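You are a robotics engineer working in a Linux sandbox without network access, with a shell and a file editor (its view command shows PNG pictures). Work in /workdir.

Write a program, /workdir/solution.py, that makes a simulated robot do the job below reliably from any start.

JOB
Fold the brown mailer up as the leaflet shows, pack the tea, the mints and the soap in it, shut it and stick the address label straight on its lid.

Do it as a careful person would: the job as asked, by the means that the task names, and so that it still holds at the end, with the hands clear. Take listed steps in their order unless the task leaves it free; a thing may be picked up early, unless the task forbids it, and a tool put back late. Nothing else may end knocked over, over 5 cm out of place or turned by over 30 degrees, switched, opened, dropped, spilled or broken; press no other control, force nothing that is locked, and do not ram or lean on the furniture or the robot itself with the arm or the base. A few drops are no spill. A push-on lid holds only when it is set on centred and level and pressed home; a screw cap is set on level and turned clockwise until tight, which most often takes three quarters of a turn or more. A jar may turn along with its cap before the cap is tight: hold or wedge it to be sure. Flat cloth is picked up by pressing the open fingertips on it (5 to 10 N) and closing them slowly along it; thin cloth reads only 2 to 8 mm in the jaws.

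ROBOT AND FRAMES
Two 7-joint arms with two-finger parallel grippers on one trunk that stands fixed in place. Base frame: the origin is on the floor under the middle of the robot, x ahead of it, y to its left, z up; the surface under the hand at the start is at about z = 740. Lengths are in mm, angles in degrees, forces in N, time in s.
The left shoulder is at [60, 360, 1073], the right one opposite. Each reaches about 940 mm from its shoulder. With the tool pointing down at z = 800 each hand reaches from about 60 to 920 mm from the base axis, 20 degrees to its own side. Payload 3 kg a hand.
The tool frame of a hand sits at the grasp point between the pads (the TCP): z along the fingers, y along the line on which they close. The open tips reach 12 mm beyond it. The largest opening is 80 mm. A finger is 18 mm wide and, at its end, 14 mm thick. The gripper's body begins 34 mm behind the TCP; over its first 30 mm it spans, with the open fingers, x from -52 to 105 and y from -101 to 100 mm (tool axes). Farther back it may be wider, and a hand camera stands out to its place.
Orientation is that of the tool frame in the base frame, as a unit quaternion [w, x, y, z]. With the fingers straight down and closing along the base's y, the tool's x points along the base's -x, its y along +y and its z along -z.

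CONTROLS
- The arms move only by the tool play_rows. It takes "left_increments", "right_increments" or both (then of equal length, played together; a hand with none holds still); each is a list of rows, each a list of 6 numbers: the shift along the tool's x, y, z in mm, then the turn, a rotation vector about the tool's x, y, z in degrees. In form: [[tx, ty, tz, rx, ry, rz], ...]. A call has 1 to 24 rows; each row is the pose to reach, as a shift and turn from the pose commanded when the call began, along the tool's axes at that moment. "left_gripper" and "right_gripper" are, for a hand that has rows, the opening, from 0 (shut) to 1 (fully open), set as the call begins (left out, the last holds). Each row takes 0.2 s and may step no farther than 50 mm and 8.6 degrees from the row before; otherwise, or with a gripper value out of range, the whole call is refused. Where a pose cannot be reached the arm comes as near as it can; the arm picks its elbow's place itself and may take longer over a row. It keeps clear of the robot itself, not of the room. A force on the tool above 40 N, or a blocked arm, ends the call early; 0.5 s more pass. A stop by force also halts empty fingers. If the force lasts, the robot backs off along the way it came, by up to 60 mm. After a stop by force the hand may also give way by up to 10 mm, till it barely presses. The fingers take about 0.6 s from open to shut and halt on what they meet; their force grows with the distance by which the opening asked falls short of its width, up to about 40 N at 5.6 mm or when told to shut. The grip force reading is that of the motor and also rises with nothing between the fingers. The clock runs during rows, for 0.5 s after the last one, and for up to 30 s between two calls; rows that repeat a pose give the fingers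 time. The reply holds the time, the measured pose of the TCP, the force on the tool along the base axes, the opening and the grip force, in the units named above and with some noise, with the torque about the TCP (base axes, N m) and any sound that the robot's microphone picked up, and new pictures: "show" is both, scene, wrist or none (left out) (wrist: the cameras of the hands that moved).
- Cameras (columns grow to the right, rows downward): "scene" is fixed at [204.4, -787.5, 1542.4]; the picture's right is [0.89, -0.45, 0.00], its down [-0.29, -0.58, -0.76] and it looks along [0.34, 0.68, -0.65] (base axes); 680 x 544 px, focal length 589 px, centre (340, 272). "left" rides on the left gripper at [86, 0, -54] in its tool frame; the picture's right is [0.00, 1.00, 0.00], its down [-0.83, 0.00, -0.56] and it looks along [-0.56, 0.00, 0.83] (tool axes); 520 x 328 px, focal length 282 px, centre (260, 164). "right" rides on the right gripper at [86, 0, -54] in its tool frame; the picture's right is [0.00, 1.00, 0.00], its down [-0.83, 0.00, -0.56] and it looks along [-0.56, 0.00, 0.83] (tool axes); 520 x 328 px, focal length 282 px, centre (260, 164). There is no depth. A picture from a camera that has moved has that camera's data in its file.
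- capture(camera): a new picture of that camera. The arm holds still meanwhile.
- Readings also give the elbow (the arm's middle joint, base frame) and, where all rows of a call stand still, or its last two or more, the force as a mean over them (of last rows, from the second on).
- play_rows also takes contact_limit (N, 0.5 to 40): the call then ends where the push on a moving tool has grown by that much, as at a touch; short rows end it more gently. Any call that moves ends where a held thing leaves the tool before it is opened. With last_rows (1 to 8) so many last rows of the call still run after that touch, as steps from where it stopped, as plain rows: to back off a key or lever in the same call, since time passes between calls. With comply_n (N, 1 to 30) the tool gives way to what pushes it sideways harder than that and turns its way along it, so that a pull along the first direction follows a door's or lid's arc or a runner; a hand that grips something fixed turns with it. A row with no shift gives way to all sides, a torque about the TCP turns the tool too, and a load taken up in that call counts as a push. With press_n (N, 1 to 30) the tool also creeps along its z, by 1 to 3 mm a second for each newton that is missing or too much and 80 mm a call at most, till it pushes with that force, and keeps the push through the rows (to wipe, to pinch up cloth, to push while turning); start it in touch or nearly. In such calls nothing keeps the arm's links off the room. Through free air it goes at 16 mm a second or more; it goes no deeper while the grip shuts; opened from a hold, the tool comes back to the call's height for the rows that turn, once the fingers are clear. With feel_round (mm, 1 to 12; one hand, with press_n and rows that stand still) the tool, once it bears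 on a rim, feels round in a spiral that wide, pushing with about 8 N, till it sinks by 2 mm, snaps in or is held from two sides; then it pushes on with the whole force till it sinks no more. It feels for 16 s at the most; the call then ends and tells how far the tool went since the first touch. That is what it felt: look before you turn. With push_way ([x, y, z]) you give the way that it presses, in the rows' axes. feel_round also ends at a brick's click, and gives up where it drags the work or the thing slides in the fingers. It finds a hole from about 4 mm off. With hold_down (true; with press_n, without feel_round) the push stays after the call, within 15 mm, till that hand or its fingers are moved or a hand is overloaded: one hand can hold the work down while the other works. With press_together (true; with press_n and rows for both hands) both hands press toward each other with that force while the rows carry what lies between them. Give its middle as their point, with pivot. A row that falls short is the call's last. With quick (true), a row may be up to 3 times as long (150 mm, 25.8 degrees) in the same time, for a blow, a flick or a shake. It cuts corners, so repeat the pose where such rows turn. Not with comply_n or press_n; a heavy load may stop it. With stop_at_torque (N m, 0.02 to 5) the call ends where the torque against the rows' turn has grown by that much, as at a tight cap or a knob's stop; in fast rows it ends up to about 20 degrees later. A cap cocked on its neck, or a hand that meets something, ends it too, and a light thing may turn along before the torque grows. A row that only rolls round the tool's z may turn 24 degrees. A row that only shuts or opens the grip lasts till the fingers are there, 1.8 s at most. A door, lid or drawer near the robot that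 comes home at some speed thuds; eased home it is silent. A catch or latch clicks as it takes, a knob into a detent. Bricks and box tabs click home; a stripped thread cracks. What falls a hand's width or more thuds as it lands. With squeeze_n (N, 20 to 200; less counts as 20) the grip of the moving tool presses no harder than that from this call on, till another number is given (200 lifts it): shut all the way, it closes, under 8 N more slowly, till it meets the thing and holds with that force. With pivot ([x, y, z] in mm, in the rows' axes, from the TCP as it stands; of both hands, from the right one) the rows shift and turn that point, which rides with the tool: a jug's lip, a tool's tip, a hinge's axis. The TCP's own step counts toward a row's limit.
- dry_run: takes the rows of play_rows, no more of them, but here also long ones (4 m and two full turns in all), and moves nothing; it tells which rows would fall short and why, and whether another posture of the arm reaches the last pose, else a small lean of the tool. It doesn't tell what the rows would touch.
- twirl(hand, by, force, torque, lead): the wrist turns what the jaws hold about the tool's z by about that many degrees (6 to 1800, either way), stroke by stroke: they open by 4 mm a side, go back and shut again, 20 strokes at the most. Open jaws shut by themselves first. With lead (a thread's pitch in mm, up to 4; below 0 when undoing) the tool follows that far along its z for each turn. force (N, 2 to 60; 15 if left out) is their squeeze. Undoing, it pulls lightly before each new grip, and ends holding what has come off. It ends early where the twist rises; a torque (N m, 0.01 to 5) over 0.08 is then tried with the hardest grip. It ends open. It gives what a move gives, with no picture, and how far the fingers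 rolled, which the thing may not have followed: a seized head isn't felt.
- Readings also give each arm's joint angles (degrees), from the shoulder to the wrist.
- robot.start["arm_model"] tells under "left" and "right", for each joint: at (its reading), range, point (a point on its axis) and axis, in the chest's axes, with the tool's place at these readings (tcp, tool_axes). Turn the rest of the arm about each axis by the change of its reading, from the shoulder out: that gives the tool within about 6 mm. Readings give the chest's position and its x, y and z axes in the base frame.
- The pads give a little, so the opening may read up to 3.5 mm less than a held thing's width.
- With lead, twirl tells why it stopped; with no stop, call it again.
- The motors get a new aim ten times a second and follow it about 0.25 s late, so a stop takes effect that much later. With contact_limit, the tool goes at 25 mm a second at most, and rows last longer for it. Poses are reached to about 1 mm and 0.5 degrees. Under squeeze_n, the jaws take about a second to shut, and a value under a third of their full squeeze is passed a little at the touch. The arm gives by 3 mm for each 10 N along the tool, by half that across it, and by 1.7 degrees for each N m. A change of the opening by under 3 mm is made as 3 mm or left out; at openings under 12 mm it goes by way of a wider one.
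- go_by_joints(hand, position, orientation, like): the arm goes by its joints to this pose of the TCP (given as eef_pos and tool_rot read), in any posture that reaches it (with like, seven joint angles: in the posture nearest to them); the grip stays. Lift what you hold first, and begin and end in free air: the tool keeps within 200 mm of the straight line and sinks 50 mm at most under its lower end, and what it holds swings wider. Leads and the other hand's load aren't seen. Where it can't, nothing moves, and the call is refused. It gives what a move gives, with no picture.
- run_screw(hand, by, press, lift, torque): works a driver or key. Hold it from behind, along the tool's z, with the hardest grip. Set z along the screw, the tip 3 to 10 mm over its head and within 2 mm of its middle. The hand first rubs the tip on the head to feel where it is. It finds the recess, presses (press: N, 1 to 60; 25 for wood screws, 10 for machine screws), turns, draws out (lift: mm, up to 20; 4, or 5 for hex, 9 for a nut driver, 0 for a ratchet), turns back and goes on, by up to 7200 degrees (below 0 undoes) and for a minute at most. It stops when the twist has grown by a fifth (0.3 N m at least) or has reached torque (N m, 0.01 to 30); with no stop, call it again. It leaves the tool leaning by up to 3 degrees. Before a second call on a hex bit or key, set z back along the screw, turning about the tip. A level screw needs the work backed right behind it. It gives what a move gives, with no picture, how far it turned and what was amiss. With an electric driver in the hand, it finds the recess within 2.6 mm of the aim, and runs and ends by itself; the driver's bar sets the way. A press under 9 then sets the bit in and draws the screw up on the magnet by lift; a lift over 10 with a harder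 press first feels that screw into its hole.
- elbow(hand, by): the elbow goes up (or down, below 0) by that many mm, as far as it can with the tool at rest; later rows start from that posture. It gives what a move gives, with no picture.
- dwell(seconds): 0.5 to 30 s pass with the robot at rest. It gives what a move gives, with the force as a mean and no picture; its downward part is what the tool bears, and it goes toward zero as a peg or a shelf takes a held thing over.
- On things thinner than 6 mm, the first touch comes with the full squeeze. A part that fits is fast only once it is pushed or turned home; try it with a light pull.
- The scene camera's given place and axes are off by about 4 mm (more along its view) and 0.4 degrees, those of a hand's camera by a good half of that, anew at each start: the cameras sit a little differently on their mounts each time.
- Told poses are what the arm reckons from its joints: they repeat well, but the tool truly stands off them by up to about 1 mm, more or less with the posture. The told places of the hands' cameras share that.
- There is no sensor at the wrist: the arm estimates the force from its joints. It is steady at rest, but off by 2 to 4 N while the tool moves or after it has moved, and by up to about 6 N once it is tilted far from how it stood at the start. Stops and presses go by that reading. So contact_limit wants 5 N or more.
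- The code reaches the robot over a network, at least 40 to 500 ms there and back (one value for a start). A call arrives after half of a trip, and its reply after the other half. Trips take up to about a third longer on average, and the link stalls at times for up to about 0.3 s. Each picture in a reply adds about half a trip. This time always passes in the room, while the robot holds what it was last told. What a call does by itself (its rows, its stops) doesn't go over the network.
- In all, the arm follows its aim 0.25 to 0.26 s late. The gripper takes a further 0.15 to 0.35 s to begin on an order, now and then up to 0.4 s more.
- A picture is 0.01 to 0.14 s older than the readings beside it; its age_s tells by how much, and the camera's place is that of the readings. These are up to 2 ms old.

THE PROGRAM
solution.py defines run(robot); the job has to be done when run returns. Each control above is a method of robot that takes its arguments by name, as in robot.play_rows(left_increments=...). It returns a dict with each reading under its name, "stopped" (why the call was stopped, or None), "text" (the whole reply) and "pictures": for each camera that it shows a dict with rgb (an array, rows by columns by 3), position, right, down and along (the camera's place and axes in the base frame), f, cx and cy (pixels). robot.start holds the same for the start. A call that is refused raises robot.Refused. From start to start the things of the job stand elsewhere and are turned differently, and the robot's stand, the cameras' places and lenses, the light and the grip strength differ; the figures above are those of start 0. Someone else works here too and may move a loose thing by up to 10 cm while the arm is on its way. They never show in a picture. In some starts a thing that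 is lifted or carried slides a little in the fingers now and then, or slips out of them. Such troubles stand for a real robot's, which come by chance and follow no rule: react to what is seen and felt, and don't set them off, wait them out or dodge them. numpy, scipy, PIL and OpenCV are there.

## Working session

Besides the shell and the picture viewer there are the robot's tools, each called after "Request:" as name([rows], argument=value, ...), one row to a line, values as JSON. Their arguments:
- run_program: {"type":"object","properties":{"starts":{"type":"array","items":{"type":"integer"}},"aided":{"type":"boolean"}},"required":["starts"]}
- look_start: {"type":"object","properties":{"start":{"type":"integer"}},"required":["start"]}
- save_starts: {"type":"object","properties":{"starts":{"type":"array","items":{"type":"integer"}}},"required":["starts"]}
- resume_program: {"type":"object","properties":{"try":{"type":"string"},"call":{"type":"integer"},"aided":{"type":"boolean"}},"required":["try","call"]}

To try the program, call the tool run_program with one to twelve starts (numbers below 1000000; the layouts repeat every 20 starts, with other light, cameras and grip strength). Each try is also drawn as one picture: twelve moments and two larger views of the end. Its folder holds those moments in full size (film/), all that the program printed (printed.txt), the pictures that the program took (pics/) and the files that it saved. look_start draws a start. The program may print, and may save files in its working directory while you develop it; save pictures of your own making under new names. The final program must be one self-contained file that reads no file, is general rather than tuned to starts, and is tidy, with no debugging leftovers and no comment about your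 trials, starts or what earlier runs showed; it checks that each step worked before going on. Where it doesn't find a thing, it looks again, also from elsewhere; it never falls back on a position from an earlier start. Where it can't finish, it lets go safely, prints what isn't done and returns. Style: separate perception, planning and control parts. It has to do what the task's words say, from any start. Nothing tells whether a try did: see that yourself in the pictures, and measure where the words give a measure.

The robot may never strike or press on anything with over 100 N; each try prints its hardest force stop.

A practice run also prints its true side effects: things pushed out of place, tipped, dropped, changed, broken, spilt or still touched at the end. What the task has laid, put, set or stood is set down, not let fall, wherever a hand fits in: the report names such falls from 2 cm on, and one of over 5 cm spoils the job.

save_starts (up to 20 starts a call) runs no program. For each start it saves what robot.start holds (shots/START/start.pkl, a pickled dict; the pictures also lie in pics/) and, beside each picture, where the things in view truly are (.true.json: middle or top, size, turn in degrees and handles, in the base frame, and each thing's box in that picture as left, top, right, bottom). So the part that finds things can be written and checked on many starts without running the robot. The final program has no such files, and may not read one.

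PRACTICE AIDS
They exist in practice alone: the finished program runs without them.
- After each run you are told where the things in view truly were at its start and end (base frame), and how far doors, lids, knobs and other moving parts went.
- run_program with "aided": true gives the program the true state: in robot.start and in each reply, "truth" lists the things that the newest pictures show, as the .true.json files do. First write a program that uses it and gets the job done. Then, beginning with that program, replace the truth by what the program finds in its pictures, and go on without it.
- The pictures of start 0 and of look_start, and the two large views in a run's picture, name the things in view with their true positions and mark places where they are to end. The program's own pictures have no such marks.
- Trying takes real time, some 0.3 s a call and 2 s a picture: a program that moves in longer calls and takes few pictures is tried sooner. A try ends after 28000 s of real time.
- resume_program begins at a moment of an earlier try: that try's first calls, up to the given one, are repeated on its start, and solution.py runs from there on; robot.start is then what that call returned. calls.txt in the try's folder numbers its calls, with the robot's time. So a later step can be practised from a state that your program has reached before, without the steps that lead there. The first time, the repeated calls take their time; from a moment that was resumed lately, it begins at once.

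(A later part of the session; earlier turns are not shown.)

Request:
run_program(starts=[121,122,123,124,125,126,127,128,129,130])

```text
start 121: the program ran to its end; ended at 1182 s after 566 calls; force stops 0; side effects: none; picture: runs/099_start121/film.png
truly, at the start (base frame, mm): brown mailer middle [504.0, -2.0, 741.0], turned -73.0 degrees; tea middle [626.0, 408.0, 750.0], turned 169.0 degrees; brown mailer inside top [508.0, -1.0, 743.0], turned -73.0 degrees; mints middle [658.0, 310.0, 749.0], turned 65.0 degrees; soap middle [435.0, 302.0, 750.0], turned -126.0 degrees; address label middle [648.0, -229.0, 815.0], turned -85.0 degrees; brown mailer right outer wall middle [544.0, -132.0, 741.0], turned to 0.0 degrees (shut 90.0, open 0.0); brown mailer right back ear middle [630.0, -97.0, 741.0], turned to 0.0 degrees (shut 90.0, open 0.0); brown mailer right wall top middle [555.0, -166.0, 741.0], turned to 0.0 degrees (shut 90.0, open 0.0); label feeder middle [688.0, -226.0, 777.0], turned -85.0 degrees; brown mailer right inner wall middle [565.0, -200.0, 741.0], turned to 0.0 degrees (shut 90.0, open 0.0); brown mailer right front ear middle [453.0, -151.0, 741.0], turned to -0.0 degrees (shut 90.0, open 0.0); brown mailer back wall middle [594.0, 25.0, 741.0], turned to -0.0 degrees (shut 90.0, open 0.0); brown mailer right lid wing middle [717.0, -58.0, 741.0], turned to 0.0 degrees (shut 90.0, open 0.0); brown mailer left inner wall middle [443.0, 196.0, 741.0], turned to 0.0 degrees (shut 90.0, open 0.0); brown mailer left back ear middle [555.0, 147.0, 741.0], turned to 0.0 degrees (shut 90.0, open 0.0)
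truly, at the end (base frame, mm): address label middle [453.0, 58.0, 806.0], turned 99.0 degrees; brown mailer left wall top middle [429.0, 177.0, 807.0], turned to 90.3 degrees (shut 90.0, open 0.0); brown mailer left outer wall middle [429.0, 181.0, 774.0], turned to 89.6 degrees (shut 90.0, open 0.0); brown mailer left lid wing middle [432.0, 169.0, 780.0], turned to 89.9 degrees (shut 90.0, open 0.0); brown mailer left inner wall middle [430.0, 174.0, 774.0], turned to 89.1 degrees (shut 90.0, open 0.0); label feeder middle [688.0, -226.0, 777.0], turned -85.0 degrees; brown mailer lid middle [447.0, 79.0, 804.0], turned to 91.5 degrees (shut 90.0, open 0.0)
truly, parts that move: brown mailer right outer wall turns from 90 (shut) to 0 (open) degrees: 0 at the start, 0 to 90.4 on the way, 89.6 at the end; brown mailer right back ear turns from 90 (shut) to 0 (open) degrees: 0 at the start, 0 to 168.7 on the way, 89.6 at the end; brown mailer right wall top turns from 90 (shut) to 0 (open) degrees: 0 at the start, 0 to 99.6 on the way, 89.5 at the end; brown mailer right inner wall turns from 90 (shut) to 0 (open) degrees: 0 at the start, 0 to 110.4 on the way, 89.8 at the end; brown mailer right front ear turns from 90 (shut) to 0 (open) degrees: -0 at the start, -0 to 168.9 on the way, 89.5 at the end; brown mailer back wall turns from 90 (shut) to 0 (open) degrees: -0 at the start, -0 to 91.2 on the way, 90.7 at the end; brown mailer right lid wing turns from 90 (shut) to 0 (open) degrees: 0 at the start, 0 to 166 on the way, 90 at the end; brown mailer left inner wall turns from 90 (shut) to 0 (open) degrees: 0 at the start, 0 to 111 on the way, 89.1 at the end
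fold 2 of the ears: stopped in row 5 (left hand): the held thing left the tool; the commanded pose is now the measured one
pack the tea, mints, soap: the tea has moved

start 122: the program ran to its end; ended at 1278 s after 613 calls; force stops 0; side effects: none; picture: runs/099_start122/film.png
truly, at the start (base frame, mm): brown mailer middle [358.0, -54.0, 741.0], turned -98.0 degrees; tea middle [476.0, 350.0, 750.0], turned 134.0 degrees; brown mailer inside top [362.0, -54.0, 743.0], turned -98.0 degrees; mints middle [364.0, 424.0, 749.0], turned -14.0 degrees; soap middle [320.0, 245.0, 750.0], turned -113.0 degrees; address label middle [428.0, -394.0, 815.0], turned -99.0 degrees; leaflet middle [787.0, -12.0, 873.0], turned -89.0 degrees; brown mailer left inner wall middle [386.0, 151.0, 741.0], turned to 0.0 degrees (shut 90.0, open 0.0); brown mailer tuck flap middle [631.0, -91.0, 741.0], turned to -0.0 degrees (shut 90.0, open 0.0); brown mailer left wall top middle [382.0, 116.0, 741.0], turned to 0.0 degrees (shut 90.0, open 0.0); brown mailer left back ear middle [467.0, 60.0, 741.0], turned to 0.0 degrees (shut 90.0, open 0.0); brown mailer right lid wing middle [528.0, -195.0, 741.0], turned to 0.0 degrees (shut 90.0, open 0.0); brown mailer left outer wall middle [377.0, 81.0, 741.0], turned to 0.0 degrees (shut 90.0, open 0.0); brown mailer lid middle [543.0, -79.0, 741.0], turned to -0.0 degrees (shut 90.0, open 0.0); brown mailer left lid wing middle [559.0, 36.0, 741.0], turned to 0.0 degrees (shut 90.0, open 0.0); brown mailer left front ear middle [284.0, 85.0, 741.0], turned to -0.0 degrees (shut 90.0, open 0.0)
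truly, at the end (base frame, mm): address label middle [559.0, 179.0, 806.0], turned -170.0 degrees; label feeder middle [468.0, -401.0, 777.0], turned -99.0 degrees; brown mailer back wall middle [532.0, 232.0, 774.0], turned to 91.0 degrees (shut 90.0, open 0.0); brown mailer lid middle [543.0, 173.0, 804.0], turned to 91.2 degrees (shut 90.0, open 0.0); brown mailer left wall top middle [445.0, 153.0, 807.0], turned to 89.4 degrees (shut 90.0, open 0.0); brown mailer right wall top middle [642.0, 191.0, 806.0], turned to 91.4 degrees (shut 90.0, open 0.0); brown mailer left lid wing middle [455.0, 156.0, 780.0], turned to 94.5 degrees (shut 90.0, open 0.0); brown mailer left inner wall middle [449.0, 154.0, 775.0], turned to 90.0 degrees (shut 90.0, open 0.0); brown mailer left outer wall middle [442.0, 153.0, 774.0], turned to 89.6 degrees (shut 90.0, open 0.0); brown mailer right inner wall middle [638.0, 190.0, 774.0], turned to 88.0 degrees (shut 90.0, open 0.0); brown mailer right outer wall middle [645.0, 192.0, 774.0], turned to 89.6 degrees (shut 90.0, open 0.0)
truly, parts that move: brown mailer left inner wall turns from 90 (shut) to 0 (open) degrees: 0 at the start, 0 to 110 on the way, 90 at the end; brown mailer tuck flap turns from 90 (shut) to 0 (open) degrees: -0 at the start, -0 to 101.5 on the way, 88.4 at the end; brown mailer left wall top turns from 90 (shut) to 0 (open) degrees: 0 at the start, 0 to 99.2 on the way, 89.4 at the end; brown mailer left back ear turns from 90 (shut) to 0 (open) degrees: 0 at the start, 0 to 168.4 on the way, 89.6 at the end; brown mailer right lid wing turns from 90 (shut) to 0 (open) degrees: 0 at the start, 0 to 164 on the way, 89.1 at the end; brown mailer left outer wall turns from 90 (shut) to 0 (open) degrees: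 0 at the start, 0 to 90.4 on the way, 89.6 at the end; brown mailer lid turns from 90 (shut) to 0 (open) degrees: -0 at the start, -0.6 to 91.5 on the way, 91.2 at the end; brown mailer left lid wing turns from 90 (shut) to 0 (open) degrees: 0 at the start, 0 to 167.1 on the way, 94.5 at the end

start 123: the program ran to its end; ended at 1247 s after 651 calls; force stops 1, the hardest at 40 N; side effects: none; picture: runs/099_start123/film.png
truly, at the start (base frame, mm): brown mailer middle [328.0, 75.0, 741.0], turned -96.0 degrees; tea middle [454.0, 366.0, 750.0], turned 59.0 degrees; brown mailer inside top [332.0, 74.0, 743.0], turned -96.0 degrees; mints middle [534.0, 253.0, 749.0], turned -172.0 degrees; soap middle [303.0, 391.0, 750.0], turned 126.0 degrees; address label middle [615.0, -275.0, 815.0], turned -91.0 degrees; brown mailer left inner wall middle [351.0, 280.0, 741.0], turned to 0.0 degrees (shut 90.0, open 0.0); brown mailer right back ear middle [406.0, -63.0, 741.0], turned to 0.0 degrees (shut 90.0, open 0.0); brown mailer left wall top middle [347.0, 245.0, 741.0], turned to 0.0 degrees (shut 90.0, open 0.0); brown mailer right lid wing middle [501.0, -62.0, 741.0], turned to 0.0 degrees (shut 90.0, open 0.0); brown mailer right outer wall middle [313.0, -61.0, 741.0], turned to 0.0 degrees (shut 90.0, open 0.0); brown mailer back wall middle [422.0, 64.0, 741.0], turned to -0.0 degrees (shut 90.0, open 0.0); brown mailer right wall top middle [309.0, -96.0, 741.0], turned to 0.0 degrees (shut 90.0, open 0.0); brown mailer left outer wall middle [343.0, 210.0, 741.0], turned to 0.0 degrees (shut 90.0, open 0.0); brown mailer lid middle [513.0, 53.0, 741.0], turned to -0.0 degrees (shut 90.0, open 0.0); brown mailer right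 inner wall middle [305.0, -131.0, 741.0], turned to 0.0 degrees (shut 90.0, open 0.0)
truly, at the end (base frame, mm): brown mailer middle [419.0, 26.0, 741.0], turned -180.0 degrees; address label middle [399.0, 27.0, 806.0], turned 1.0 degrees; label feeder middle [655.0, -275.0, 777.0], turned -91.0 degrees
truly, parts that move: brown mailer left inner wall turns from 90 (shut) to 0 (open) degrees: 0 at the start, 0 to 110.2 on the way, 89.2 at the end; brown mailer right back ear turns from 90 (shut) to 0 (open) degrees: 0 at the start, 0 to 168.5 on the way, 89.6 at the end; brown mailer left wall top turns from 90 (shut) to 0 (open) degrees: 0 at the start, 0 to 99.4 on the way, 90.2 at the end; brown mailer right lid wing turns from 90 (shut) to 0 (open) degrees: 0 at the start, 0 to 166.1 on the way, 89.2 at the end; brown mailer right outer wall turns from 90 (shut) to 0 (open) degrees: 0 at the start, 0 to 90.5 on the way, 89.6 at the end; brown mailer back wall turns from 90 (shut) to 0 (open) degrees: -0 at the start, -0.1 to 91.2 on the way, 90.7 at the end; brown mailer right wall top turns from 90 (shut) to 0 (open) degrees: 0 at the start, -0.1 to 99.4 on the way, 90.6 at the end; brown mailer left outer wall turns from 90 (shut) to 0 (open) degrees: 0 at the start, 0 to 90.4 on the way, 89.6 at the end

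start 124: the program ran to its end; ended at 1068 s after 535 calls; force stops 0; side effects: none; picture: runs/099_start124/film.png
truly, at the start (base frame, mm): brown mailer middle [549.0, -10.0, 741.0], turned -137.0 degrees; tea middle [660.0, 342.0, 750.0], turned -41.0 degrees; brown mailer inside top [551.0, -13.0, 743.0], turned -137.0 degrees; mints middle [424.0, 374.0, 749.0], turned 11.0 degrees; soap middle [526.0, 270.0, 750.0], turned -29.0 degrees; address label middle [464.0, -291.0, 815.0], turned -110.0 degrees; brown mailer right back ear middle [517.0, -165.0, 741.0], turned to 0.0 degrees (shut 90.0, open 0.0); brown mailer right outer wall middle [448.0, -102.0, 741.0], turned to 0.0 degrees (shut 90.0, open 0.0); brown mailer back wall middle [612.0, -80.0, 741.0], turned to -0.0 degrees (shut 90.0, open 0.0); brown mailer right wall top middle [422.0, -127.0, 741.0], turned to 0.0 degrees (shut 90.0, open 0.0); brown mailer right lid wing middle [590.0, -227.0, 741.0], turned to 0.0 degrees (shut 90.0, open 0.0); brown mailer right inner wall middle [396.0, -150.0, 741.0], turned to 0.0 degrees (shut 90.0, open 0.0); label feeder middle [501.0, -305.0, 777.0], turned -110.0 degrees; brown mailer lid middle [675.0, -148.0, 741.0], turned to -0.0 degrees (shut 90.0, open 0.0); brown mailer right front ear middle [392.0, -28.0, 741.0], turned to -0.0 degrees (shut 90.0, open 0.0); brown mailer front wall middle [485.0, 59.0, 741.0], turned to 0.0 degrees (shut 90.0, open 0.0)
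truly, at the end (base frame, mm): address label middle [466.0, 90.0, 806.0], turned -21.0 degrees; label feeder middle [501.0, -305.0, 777.0], turned -110.0 degrees; brown mailer right wall top middle [390.0, 119.0, 807.0], turned to 89.2 degrees (shut 90.0, open 0.0); brown mailer front wall middle [506.0, 143.0, 774.0], turned to 89.4 degrees (shut 90.0, open 0.0); brown mailer lid middle [484.0, 84.0, 804.0], turned to 91.5 degrees (shut 90.0, open 0.0); brown mailer right lid wing middle [398.0, 116.0, 780.0], turned to 89.7 degrees (shut 90.0, open 0.0)
truly, parts that move: brown mailer right back ear turns from 90 (shut) to 0 (open) degrees: 0 at the start, 0 to 166.2 on the way, 89.6 at the end; brown mailer right outer wall turns from 90 (shut) to 0 (open) degrees: 0 at the start, 0 to 90.4 on the way, 89.6 at the end; brown mailer back wall turns from 90 (shut) to 0 (open) degrees: -0 at the start, -0 to 91.2 on the way, 90.7 at the end; brown mailer right wall top turns from 90 (shut) to 0 (open) degrees: 0 at the start, 0 to 99.3 on the way, 89.2 at the end; brown mailer right lid wing turns from 90 (shut) to 0 (open) degrees: 0 at the start, 0 to 166 on the way, 89.7 at the end; brown mailer right inner wall turns from 90 (shut) to 0 (open) degrees: 0 at the start, 0 to 112.7 on the way, 90.2 at the end; brown mailer lid turns from 90 (shut) to 0 (open) degrees: -0 at the start, -2 to 91.5 on the way, 91.5 at the end; brown mailer right front ear turns from 90 (shut) to 0 (open) degrees: -0 at the start, -0 to 167 on the way, 89.5 at the end

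start 125: the program ran to its end; ended at 1133 s after 589 calls; force stops 0; side effects: none; picture: runs/099_start125/film.png
truly, at the start (base frame, mm): brown mailer middle [470.0, -62.0, 741.0], turned 27.0 degrees; tea middle [479.0, 288.0, 750.0], turned 126.0 degrees; brown mailer inside top [468.0, -58.0, 743.0], turned 27.0 degrees; mints middle [306.0, 231.0, 749.0], turned 35.0 degrees; soap middle [368.0, 364.0, 750.0], turned -58.0 degrees; address label middle [556.0, -341.0, 815.0], turned -93.0 degrees; leaflet middle [824.0, -22.0, 873.0], turned -93.0 degrees; brown mailer right front ear middle [626.0, -86.0, 741.0], turned to -0.0 degrees (shut 90.0, open 0.0); label feeder middle [596.0, -343.0, 777.0], turned -93.0 degrees; brown mailer front wall middle [513.0, -145.0, 741.0], turned to 0.0 degrees (shut 90.0, open 0.0); brown mailer right outer wall middle [591.0, 0.0, 741.0], turned to 0.0 degrees (shut 90.0, open 0.0); brown mailer right wall top middle [623.0, 17.0, 741.0], turned to 0.0 degrees (shut 90.0, open 0.0); brown mailer right inner wall middle [654.0, 33.0, 741.0], turned to 0.0 degrees (shut 90.0, open 0.0); brown mailer right lid wing middle [488.0, 158.0, 741.0], turned to 0.0 degrees (shut 90.0, open 0.0); brown mailer tuck flap middle [344.0, 183.0, 741.0], turned to -0.0 degrees (shut 90.0, open 0.0); brown mailer lid middle [385.0, 104.0, 741.0], turned to -0.0 degrees (shut 90.0, open 0.0)
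truly, at the end (base frame, mm): brown mailer middle [421.0, 27.0, 741.0], turned -180.0 degrees; address label middle [402.0, 30.0, 806.0], turned -1.0 degrees; label feeder middle [596.0, -343.0, 777.0], turned -93.0 degrees
truly, parts that move: brown mailer right front ear turns from 90 (shut) to 0 (open) degrees: -0 at the start, -0 to 166.6 on the way, 89.5 at the end; brown mailer front wall turns from 90 (shut) to 0 (open) degrees: 0 at the start, -1.9 to 91.2 on the way, 89.4 at the end; brown mailer right outer wall turns from 90 (shut) to 0 (open) degrees: 0 at the start, 0 to 90.4 on the way, 89.6 at the end; brown mailer right wall top turns from 90 (shut) to 0 (open) degrees: 0 at the start, 0 to 99.2 on the way, 87.8 at the end; brown mailer right inner wall turns from 90 (shut) to 0 (open) degrees: 0 at the start, 0 to 114.5 on the way, 91.6 at the end; brown mailer right lid wing turns from 90 (shut) to 0 (open) degrees: 0 at the start, 0 to 166 on the way, 89.3 at the end; brown mailer tuck flap turns from 90 (shut) to 0 (open) degrees: -0 at the start, -0 to 101.6 on the way, 88.1 at the end; brown mailer lid turns from 90 (shut) to 0 (open) degrees: -0 at the start, -0.8 to 91.5 on the way, 91.5 at the end

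start 126: the program ran to its end; ended at 1194 s after 563 calls; force stops 0; side effects: none; picture: runs/099_start126/film.png
truly, at the start (base frame, mm): brown mailer middle [440.0, 175.0, 741.0], turned -117.0 degrees; tea middle [715.0, 427.0, 750.0], turned -110.0 degrees; brown mailer inside top [444.0, 173.0, 743.0], turned -117.0 degrees; mints middle [533.0, 468.0, 749.0], turned 145.0 degrees; soap middle [406.0, 450.0, 750.0], turned 148.0 degrees; address label middle [603.0, -135.0, 815.0], turned -84.0 degrees; brown mailer right outer wall middle [379.0, 53.0, 741.0], turned to 0.0 degrees (shut 90.0, open 0.0); brown mailer right wall top middle [362.0, 21.0, 741.0], turned to 0.0 degrees (shut 90.0, open 0.0); brown mailer right back ear middle [465.0, 19.0, 741.0], turned to 0.0 degrees (shut 90.0, open 0.0); brown mailer right inner wall middle [346.0, -10.0, 741.0], turned to 0.0 degrees (shut 90.0, open 0.0); brown mailer left front ear middle [415.0, 330.0, 741.0], turned to -0.0 degrees (shut 90.0, open 0.0); brown mailer back wall middle [524.0, 132.0, 741.0], turned to -0.0 degrees (shut 90.0, open 0.0); brown mailer right lid wing middle [555.0, -14.0, 741.0], turned to 0.0 degrees (shut 90.0, open 0.0); brown mailer left inner wall middle [534.0, 359.0, 741.0], turned to 0.0 degrees (shut 90.0, open 0.0); brown mailer left wall top middle [518.0, 328.0, 741.0], turned to 0.0 degrees (shut 90.0, open 0.0); brown mailer front wall middle [357.0, 217.0, 741.0], turned to 0.0 degrees (shut 90.0, open 0.0)
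truly, at the end (base frame, mm): address label middle [540.0, 112.0, 806.0], turned -180.0 degrees; brown mailer back wall middle [521.0, 174.0, 774.0], turned to 91.0 degrees (shut 90.0, open 0.0); brown mailer lid middle [522.0, 113.0, 804.0], turned to 91.2 degrees (shut 90.0, open 0.0); brown mailer left wall top middle [422.0, 112.0, 807.0], turned to 87.4 degrees (shut 90.0, open 0.0); brown mailer right wall top middle [622.0, 114.0, 807.0], turned to 89.1 degrees (shut 90.0, open 0.0); brown mailer left lid wing middle [430.0, 112.0, 780.0], turned to 90.1 degrees (shut 90.0, open 0.0)
truly, parts that move: brown mailer right outer wall turns from 90 (shut) to 0 (open) degrees: 0 at the start, 0 to 90.4 on the way, 89.6 at the end; brown mailer right wall top turns from 90 (shut) to 0 (open) degrees: 0 at the start, 0 to 99.4 on the way, 89.1 at the end; brown mailer right back ear turns from 90 (shut) to 0 (open) degrees: 0 at the start, 0 to 168.8 on the way, 90.2 at the end; brown mailer right inner wall turns from 90 (shut) to 0 (open) degrees: 0 at the start, 0 to 109.2 on the way, 90.3 at the end; brown mailer left front ear turns from 90 (shut) to 0 (open) degrees: -0 at the start, -0 to 168.5 on the way, 89.5 at the end; brown mailer back wall turns from 90 (shut) to 0 (open) degrees: -0 at the start, -0.3 to 91.2 on the way, 91 at the end; brown mailer right lid wing turns from 90 (shut) to 0 (open) degrees: 0 at the start, 0 to 165.4 on the way, 89.5 at the end; brown mailer left inner wall turns from 90 (shut) to 0 (open) degrees: 0 at the start, 0 to 110.7 on the way, 92 at the end

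start 127: the program ran to its end; ended at 1165 s after 506 calls; force stops 0; side effects: none; picture: runs/099_start127/film.png
truly, at the start (base frame, mm): brown mailer middle [577.0, -140.0, 741.0], turned -2.0 degrees; tea middle [679.0, 250.0, 750.0], turned 70.0 degrees; brown mailer inside top [577.0, -136.0, 743.0], turned -2.0 degrees; mints middle [443.0, 245.0, 749.0], turned -30.0 degrees; soap middle [630.0, 344.0, 750.0], turned -92.0 degrees; address label middle [530.0, -432.0, 815.0], turned -109.0 degrees; brown mailer tuck flap middle [588.0, 135.0, 741.0], turned to -0.0 degrees (shut 90.0, open 0.0); brown mailer lid middle [585.0, 46.0, 741.0], turned to -0.0 degrees (shut 90.0, open 0.0); brown mailer right lid wing middle [701.0, 42.0, 741.0], turned to 0.0 degrees (shut 90.0, open 0.0); brown mailer left front ear middle [446.0, -227.0, 741.0], turned to -0.0 degrees (shut 90.0, open 0.0); brown mailer left lid wing middle [469.0, 52.0, 741.0], turned to 0.0 degrees (shut 90.0, open 0.0); brown mailer left outer wall middle [441.0, -134.0, 741.0], turned to -0.0 degrees (shut 90.0, open 0.0); brown mailer front wall middle [573.0, -234.0, 741.0], turned to 0.0 degrees (shut 90.0, open 0.0); brown mailer left wall top middle [405.0, -133.0, 741.0], turned to -0.0 degrees (shut 90.0, open 0.0); brown mailer left inner wall middle [370.0, -132.0, 741.0], turned to -0.0 degrees (shut 90.0, open 0.0); brown mailer back wall middle [581.0, -46.0, 741.0], turned to -0.0 degrees (shut 90.0, open 0.0)
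truly, at the end (base frame, mm): address label middle [485.0, -88.0, 806.0], turned -20.0 degrees; label feeder middle [569.0, -445.0, 777.0], turned -109.0 degrees; brown mailer back wall middle [482.0, -152.0, 774.0], turned to 90.7 degrees (shut 90.0, open 0.0); brown mailer left wall top middle [597.0, -128.0, 806.0], turned to 91.8 degrees (shut 90.0, open 0.0); brown mailer lid middle [502.0, -95.0, 804.0], turned to 91.5 degrees (shut 90.0, open 0.0); brown mailer left lid wing middle [589.0, -127.0, 780.0], turned to 89.9 degrees (shut 90.0, open 0.0); brown mailer left outer wall middle [600.0, -130.0, 774.0], turned to 89.6 degrees (shut 90.0, open 0.0)
truly, parts that move: brown mailer tuck flap turns from 90 (shut) to 0 (open) degrees: -0 at the start, -0 to 101.8 on the way, 88.1 at the end; brown mailer lid turns from 90 (shut) to 0 (open) degrees: -0 at the start, -2.7 to 91.5 on the way, 91.5 at the end; brown mailer right lid wing turns from 90 (shut) to 0 (open) degrees: 0 at the start, 0 to 165.6 on the way, 90.4 at the end; brown mailer left front ear turns from 90 (shut) to 0 (open) degrees: -0 at the start, -0 to 167.1 on the way, 89.5 at the end; brown mailer left lid wing turns from 90 (shut) to 0 (open) degrees: 0 at the start, 0 to 164 on the way, 89.9 at the end; brown mailer left outer wall turns from 90 (shut) to 0 (open) degrees: -0 at the start, -0 to 90.5 on the way, 89.6 at the end; brown mailer front wall turns from 90 (shut) to 0 (open) degrees: 0 at the start, -10.1 to 91.4 on the way, 89.4 at the end; brown mailer left wall top turns from 90 (shut) to 0 (open) degrees: -0 at the start, -0 to 99.5 on the way, 91.8 at the end

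start 128: the program ran to its end; ended at 1285 s after 634 calls; force stops 0; side effects: none; picture: runs/099_start128/film.png
truly, at the start (base frame, mm): brown mailer middle [438.0, 134.0, 741.0], turned -173.0 degrees; tea middle [473.0, 412.0, 750.0], turned -166.0 degrees; brown mailer inside top [439.0, 130.0, 743.0], turned -173.0 degrees; mints middle [323.0, 460.0, 749.0], turned -17.0 degrees; soap middle [373.0, 314.0, 750.0], turned -35.0 degrees; address label middle [363.0, -315.0, 815.0], turned -54.0 degrees; brown mailer left back ear middle [576.0, 57.0, 741.0], turned to 0.0 degrees (shut 90.0, open 0.0); brown mailer left lid wing middle [577.0, -38.0, 741.0], turned to 0.0 degrees (shut 90.0, open 0.0); brown mailer left outer wall middle [573.0, 150.0, 741.0], turned to 0.0 degrees (shut 90.0, open 0.0); brown mailer left wall top middle [609.0, 155.0, 741.0], turned to 0.0 degrees (shut 90.0, open 0.0); leaflet middle [840.0, 119.0, 873.0], turned -90.0 degrees; brown mailer left inner wall middle [644.0, 159.0, 741.0], turned to 0.0 degrees (shut 90.0, open 0.0); brown mailer back wall middle [450.0, 40.0, 741.0], turned to -0.0 degrees (shut 90.0, open 0.0); brown mailer lid middle [461.0, -51.0, 741.0], turned to -0.0 degrees (shut 90.0, open 0.0); brown mailer tuck flap middle [472.0, -139.0, 741.0], turned to -0.0 degrees (shut 90.0, open 0.0); brown mailer left front ear middle [553.0, 241.0, 741.0], turned to -0.0 degrees (shut 90.0, open 0.0)
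truly, at the end (base frame, mm): address label middle [499.0, 1.0, 806.0], turned 11.0 degrees; label feeder middle [396.0, -291.0, 777.0], turned -54.0 degrees
truly, parts that move: brown mailer left back ear turns from 90 (shut) to 0 (open) degrees: 0 at the start, 0 to 168.4 on the way, 89.6 at the end; brown mailer left lid wing turns from 90 (shut) to 0 (open) degrees: 0 at the start, 0 to 165.7 on the way, 89.4 at the end; brown mailer left outer wall turns from 90 (shut) to 0 (open) degrees: 0 at the start, 0 to 90.4 on the way, 89.6 at the end; brown mailer left wall top turns from 90 (shut) to 0 (open) degrees: 0 at the start, 0 to 99.4 on the way, 89.8 at the end; brown mailer left inner wall turns from 90 (shut) to 0 (open) degrees: 0 at the start, 0 to 114.4 on the way, 89.6 at the end; brown mailer back wall turns from 90 (shut) to 0 (open) degrees: -0 at the start, -0 to 92.2 on the way, 90.7 at the end; brown mailer lid turns from 90 (shut) to 0 (open) degrees: -0 at the start, -0.8 to 91.5 on the way, 91.5 at the end; brown mailer tuck flap turns from 90 (shut) to 0 (open) degrees: -0 at the start, -0 to 101.5 on the way, 88.1 at the end
raise the walls: stopped in row 5 (left hand): the held thing left the tool; the commanded pose is now the measured one

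start 129: the program ran to its end; ended at 1052 s after 514 calls; force stops 0; side effects: none; picture: runs/099_start129/film.png
truly, at the start (base frame, mm): brown mailer middle [424.0, -83.0, 741.0], turned -100.0 degrees; tea middle [649.0, 225.0, 750.0], turned 138.0 degrees; brown mailer inside top [428.0, -83.0, 743.0], turned -100.0 degrees; mints middle [349.0, 289.0, 749.0], turned -126.0 degrees; soap middle [568.0, 356.0, 750.0], turned -34.0 degrees; address label middle [539.0, -387.0, 815.0], turned -125.0 degrees; brown mailer right back ear middle [493.0, -224.0, 741.0], turned to 0.0 degrees (shut 90.0, open 0.0); brown mailer right lid wing middle [588.0, -229.0, 741.0], turned to 0.0 degrees (shut 90.0, open 0.0); brown mailer right outer wall middle [400.0, -217.0, 741.0], turned to 0.0 degrees (shut 90.0, open 0.0); brown mailer right wall top middle [394.0, -252.0, 741.0], turned to 0.0 degrees (shut 90.0, open 0.0); brown mailer back wall middle [517.0, -99.0, 741.0], turned to -0.0 degrees (shut 90.0, open 0.0); brown mailer right inner wall middle [388.0, -287.0, 741.0], turned to 0.0 degrees (shut 90.0, open 0.0); label feeder middle [573.0, -411.0, 777.0], turned -125.0 degrees; brown mailer lid middle [607.0, -115.0, 741.0], turned to -0.0 degrees (shut 90.0, open 0.0); brown mailer right front ear middle [311.0, -192.0, 741.0], turned to -0.0 degrees (shut 90.0, open 0.0); brown mailer tuck flap middle [695.0, -130.0, 741.0], turned to -0.0 degrees (shut 90.0, open 0.0)
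truly, at the end (base frame, mm): address label middle [408.0, 21.0, 806.0], turned -179.0 degrees; label feeder middle [573.0, -411.0, 777.0], turned -125.0 degrees
truly, parts that move: brown mailer right back ear turns from 90 (shut) to 0 (open) degrees: 0 at the start, 0 to 166.8 on the way, 89.6 at the end; brown mailer right lid wing turns from 90 (shut) to 0 (open) degrees: 0 at the start, 0 to 166.6 on the way, 89.6 at the end; brown mailer right outer wall turns from 90 (shut) to 0 (open) degrees: 0 at the start, 0 to 90.4 on the way, 89.6 at the end; brown mailer right wall top turns from 90 (shut) to 0 (open) degrees: 0 at the start, 0 to 99.4 on the way, 91.6 at the end; brown mailer back wall turns from 90 (shut) to 0 (open) degrees: -0 at the start, -0 to 91.2 on the way, 90.7 at the end; brown mailer right inner wall turns from 90 (shut) to 0 (open) degrees: 0 at the start, 0 to 107.1 on the way, 87.8 at the end; brown mailer lid turns from 90 (shut) to 0 (open) degrees: -0 at the start, -0.8 to 91.5 on the way, 91.5 at the end; brown mailer right front ear turns from 90 (shut) to 0 (open) degrees: -0 at the start, -0 to 168 on the way, 89.5 at the end

start 130: the program ran to its end; ended at 1283 s after 625 calls; force stops 0; side effects: none; picture: runs/099_start130/film.png
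truly, at the start (base frame, mm): brown mailer middle [345.0, 65.0, 741.0], turned -68.0 degrees; tea middle [357.0, 426.0, 750.0], turned 84.0 degrees; brown mailer inside top [348.0, 67.0, 743.0], turned -68.0 degrees; mints middle [606.0, 312.0, 749.0], turned -145.0 degrees; soap middle [491.0, 452.0, 750.0], turned 38.0 degrees; address label middle [453.0, -325.0, 815.0], turned -69.0 degrees; brown mailer right lid wing middle [562.0, 28.0, 741.0], turned to 0.0 degrees (shut 90.0, open 0.0); brown mailer left lid wing middle [474.0, 243.0, 741.0], turned to 0.0 degrees (shut 90.0, open 0.0); brown mailer right back ear middle [478.0, -18.0, 741.0], turned to 0.0 degrees (shut 90.0, open 0.0); leaflet middle [790.0, 157.0, 873.0], turned -100.0 degrees; brown mailer lid middle [517.0, 135.0, 741.0], turned to -0.0 degrees (shut 90.0, open 0.0); brown mailer tuck flap middle [600.0, 168.0, 741.0], turned to -0.0 degrees (shut 90.0, open 0.0); brown mailer left back ear middle [383.0, 218.0, 741.0], turned to 0.0 degrees (shut 90.0, open 0.0); brown mailer back wall middle [432.0, 100.0, 741.0], turned to -0.0 degrees (shut 90.0, open 0.0); brown mailer right outer wall middle [396.0, -61.0, 741.0], turned to 0.0 degrees (shut 90.0, open 0.0); brown mailer right wall top middle [409.0, -94.0, 741.0], turned to 0.0 degrees (shut 90.0, open 0.0)
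truly, at the end (base frame, mm): address label middle [422.0, 128.0, 806.0], turned -180.0 degrees; label feeder middle [491.0, -311.0, 777.0], turned -69.0 degrees; brown mailer front wall middle [439.0, 187.0, 774.0], turned to 89.4 degrees (shut 90.0, open 0.0); brown mailer left wall top middle [540.0, 126.0, 807.0], turned to 87.7 degrees (shut 90.0, open 0.0); brown mailer lid middle [440.0, 124.0, 804.0], turned to 91.5 degrees (shut 90.0, open 0.0); brown mailer right wall top middle [340.0, 124.0, 806.0], turned to 90.5 degrees (shut 90.0, open 0.0); brown mailer left inner wall middle [536.0, 126.0, 775.0], turned to 91.7 degrees (shut 90.0, open 0.0); brown mailer left outer wall middle [543.0, 126.0, 774.0], turned to 89.6 degrees (shut 90.0, open 0.0)
truly, parts that move: brown mailer right lid wing turns from 90 (shut) to 0 (open) degrees: 0 at the start, 0 to 167.6 on the way, 90.3 at the end; brown mailer left lid wing turns from 90 (shut) to 0 (open) degrees: 0 at the start, 0 to 166.4 on the way, 90 at the end; brown mailer right back ear turns from 90 (shut) to 0 (open) degrees: 0 at the start, 0 to 167 on the way, 89.6 at the end; brown mailer lid turns from 90 (shut) to 0 (open) degrees: -0 at the start, -0.8 to 91.5 on the way, 91.5 at the end; brown mailer tuck flap turns from 90 (shut) to 0 (open) degrees: -0 at the start, -0 to 101.3 on the way, 88.1 at the end; brown mailer left back ear turns from 90 (shut) to 0 (open) degrees: 0 at the start, 0 to 168.1 on the way, 89.6 at the end; brown mailer back wall turns from 90 (shut) to 0 (open) degrees: -0 at the start, -0 to 91.9 on the way, 90.7 at the end; brown mailer right outer wall turns from 90 (shut) to 0 (open) degrees: 0 at the start, 0 to 90.4 on the way, 89.6 at the end
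fold 2 of the ears: the soap has moved
```

```bash
cd /workdir && cmp solution.py tmp/final_b.py && echo same; cat tmp/ends.py; python3 tmp/ends.py 099; for s in runs/099_*; do echo $s; cat $s/printed.txt; done
```

```text
same
import sys,glob
from PIL import Image, ImageDraw
runs=sorted(glob.glob('runs/%s_start*'%sys.argv[1]))
W,H=640,200
im=Image.new('RGB',(W*2,H*((len(runs)+1)//2)))
for i,r in enumerate(runs):
    f=Image.open(r+'/film.png').crop((0,600,1280,1000)).resize((W,H),Image.LANCZOS)
    ImageDraw.Draw(f).text((2,2),r[-3:],fill='white')
    im.paste(f,((i%2)*W,(i//2)*H))
im.save('tmp/ends.png')
runs/099_start121
fold 2 of the ears: stopped in row 5 (left hand): the held thing left the tool; the commanded pose is now the measured one
pack the tea, mints, soap: the tea has moved
runs/099_start122
runs/099_start123
runs/099_start124
runs/099_start125
runs/099_start126
runs/099_start127
runs/099_start128
raise the walls: stopped in row 5 (left hand): the held thing left the tool; the commanded pose is now the measured one
runs/099_start129
runs/099_start130
fold 2 of the ears: the soap has moved
```

View /workdir/tmp/ends.png

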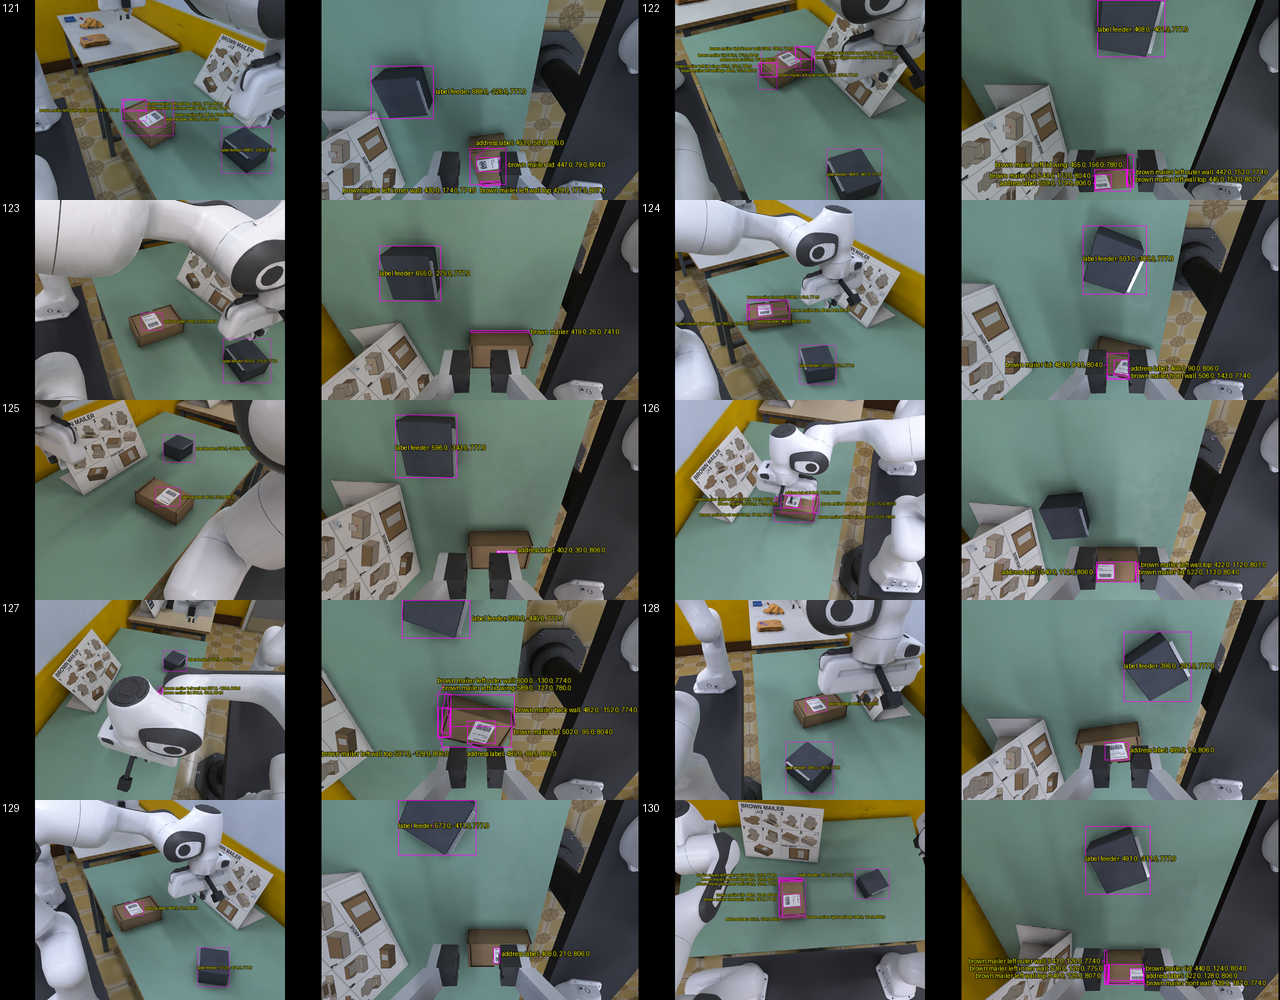

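```bash
cd /workdir && cat tmp/lab.py | head -30; cat tmp/knock.py | head -20; ls runs/099_start123; ls runs/099_start123/pics | tail -24 | tr '\n' ' '; grep -i -n -E 'stop|force' runs/099_start123/calls.txt | head
```

```text
import sys,glob,re,numpy as np,math
for d in sorted(sum([glob.glob('/workdir/runs/%s*'%a) for a in sys.argv[1:]],[])):
    s=open(d+'/log.txt').read().split('END #')[-1]; T={}
    for l in s.splitlines()[1:]:
        m=re.match(r'\s*([a-z ]+) (.*)',l)
        if m: T[m[1].strip()]=[float(x) for x in re.findall(r'-?\d+\.?\d*',m[2])]
    if 'address label' in T and 'brown mailer' in T:
        M,L=T['brown mailer'],T['address label']; a=math.radians(M[3]); R=np.array([[math.cos(a),math.sin(a)],[-math.sin(a),math.cos(a)]])
        print(d[-11:],'label',(R@(np.array(L[:2])-M[:2])).round(),'z',L[2],'yaw',(L[3]-M[3]+90)%180-90,'tilt',L[4],L[5:],'lid',T.get('lid',[0])[-1],'tuck',T.get('tuck flap',[None])[-1], (R@(np.array(T['lid'][:2])-M[:2])).round() if 'lid' in T else '')
import sys,glob,re
# lists moves of the feeder/leaflet, and of items while no hand grips them
for d in sorted(sum([glob.glob('/workdir/runs/%s*'%a) for a in sys.argv[1:]],[])):
    last={}; out=[]
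    for l in open(d+'/moves.txt'):
        n=l.split()[0]; p=[float(x) for x in re.search(r'p=\[(.*?)\]',l)[1].split(',')]
        for k,v in re.findall(r'(\w+)@([-\d,]+)',l):
            v=[int(x) for x in v.split(',')]
            if k in last and k in('feeder','leaflet','tea','mints','soap'):
                dd=max(abs(a-b) for a,b in zip(v[:2],last[k][:2])); near=max(abs(a-b) for a,b in zip(v[:3],p))<25
                if not near and dd>2 and abs(last[k][2]-v[2])<5: out.append(f'#{n}{l.split()[2]} {k} {dd} (hand {max(abs(a-b) for a,b in zip(v[:2],p)):.0f} off z{p[2]:.0f})')
            last[k]=v
    print(d[-11:],'; '.join(out))
calls.txt
film
film.png
pics
printed.txt
solution.py
640_right.json 640_right.png 645_left.json 645_left.png 646_right.json 646_right.png 653_left.json 653_left.png 654_right.json 654_right.png 660_left.json 660_left.png 678_left.json 678_left.png 679_right.json 679_right.png 684_right.json 684_right.png 703_left.json 703_left.png 707_left.json 707_left.png 708_right.json 708_right.png 
```

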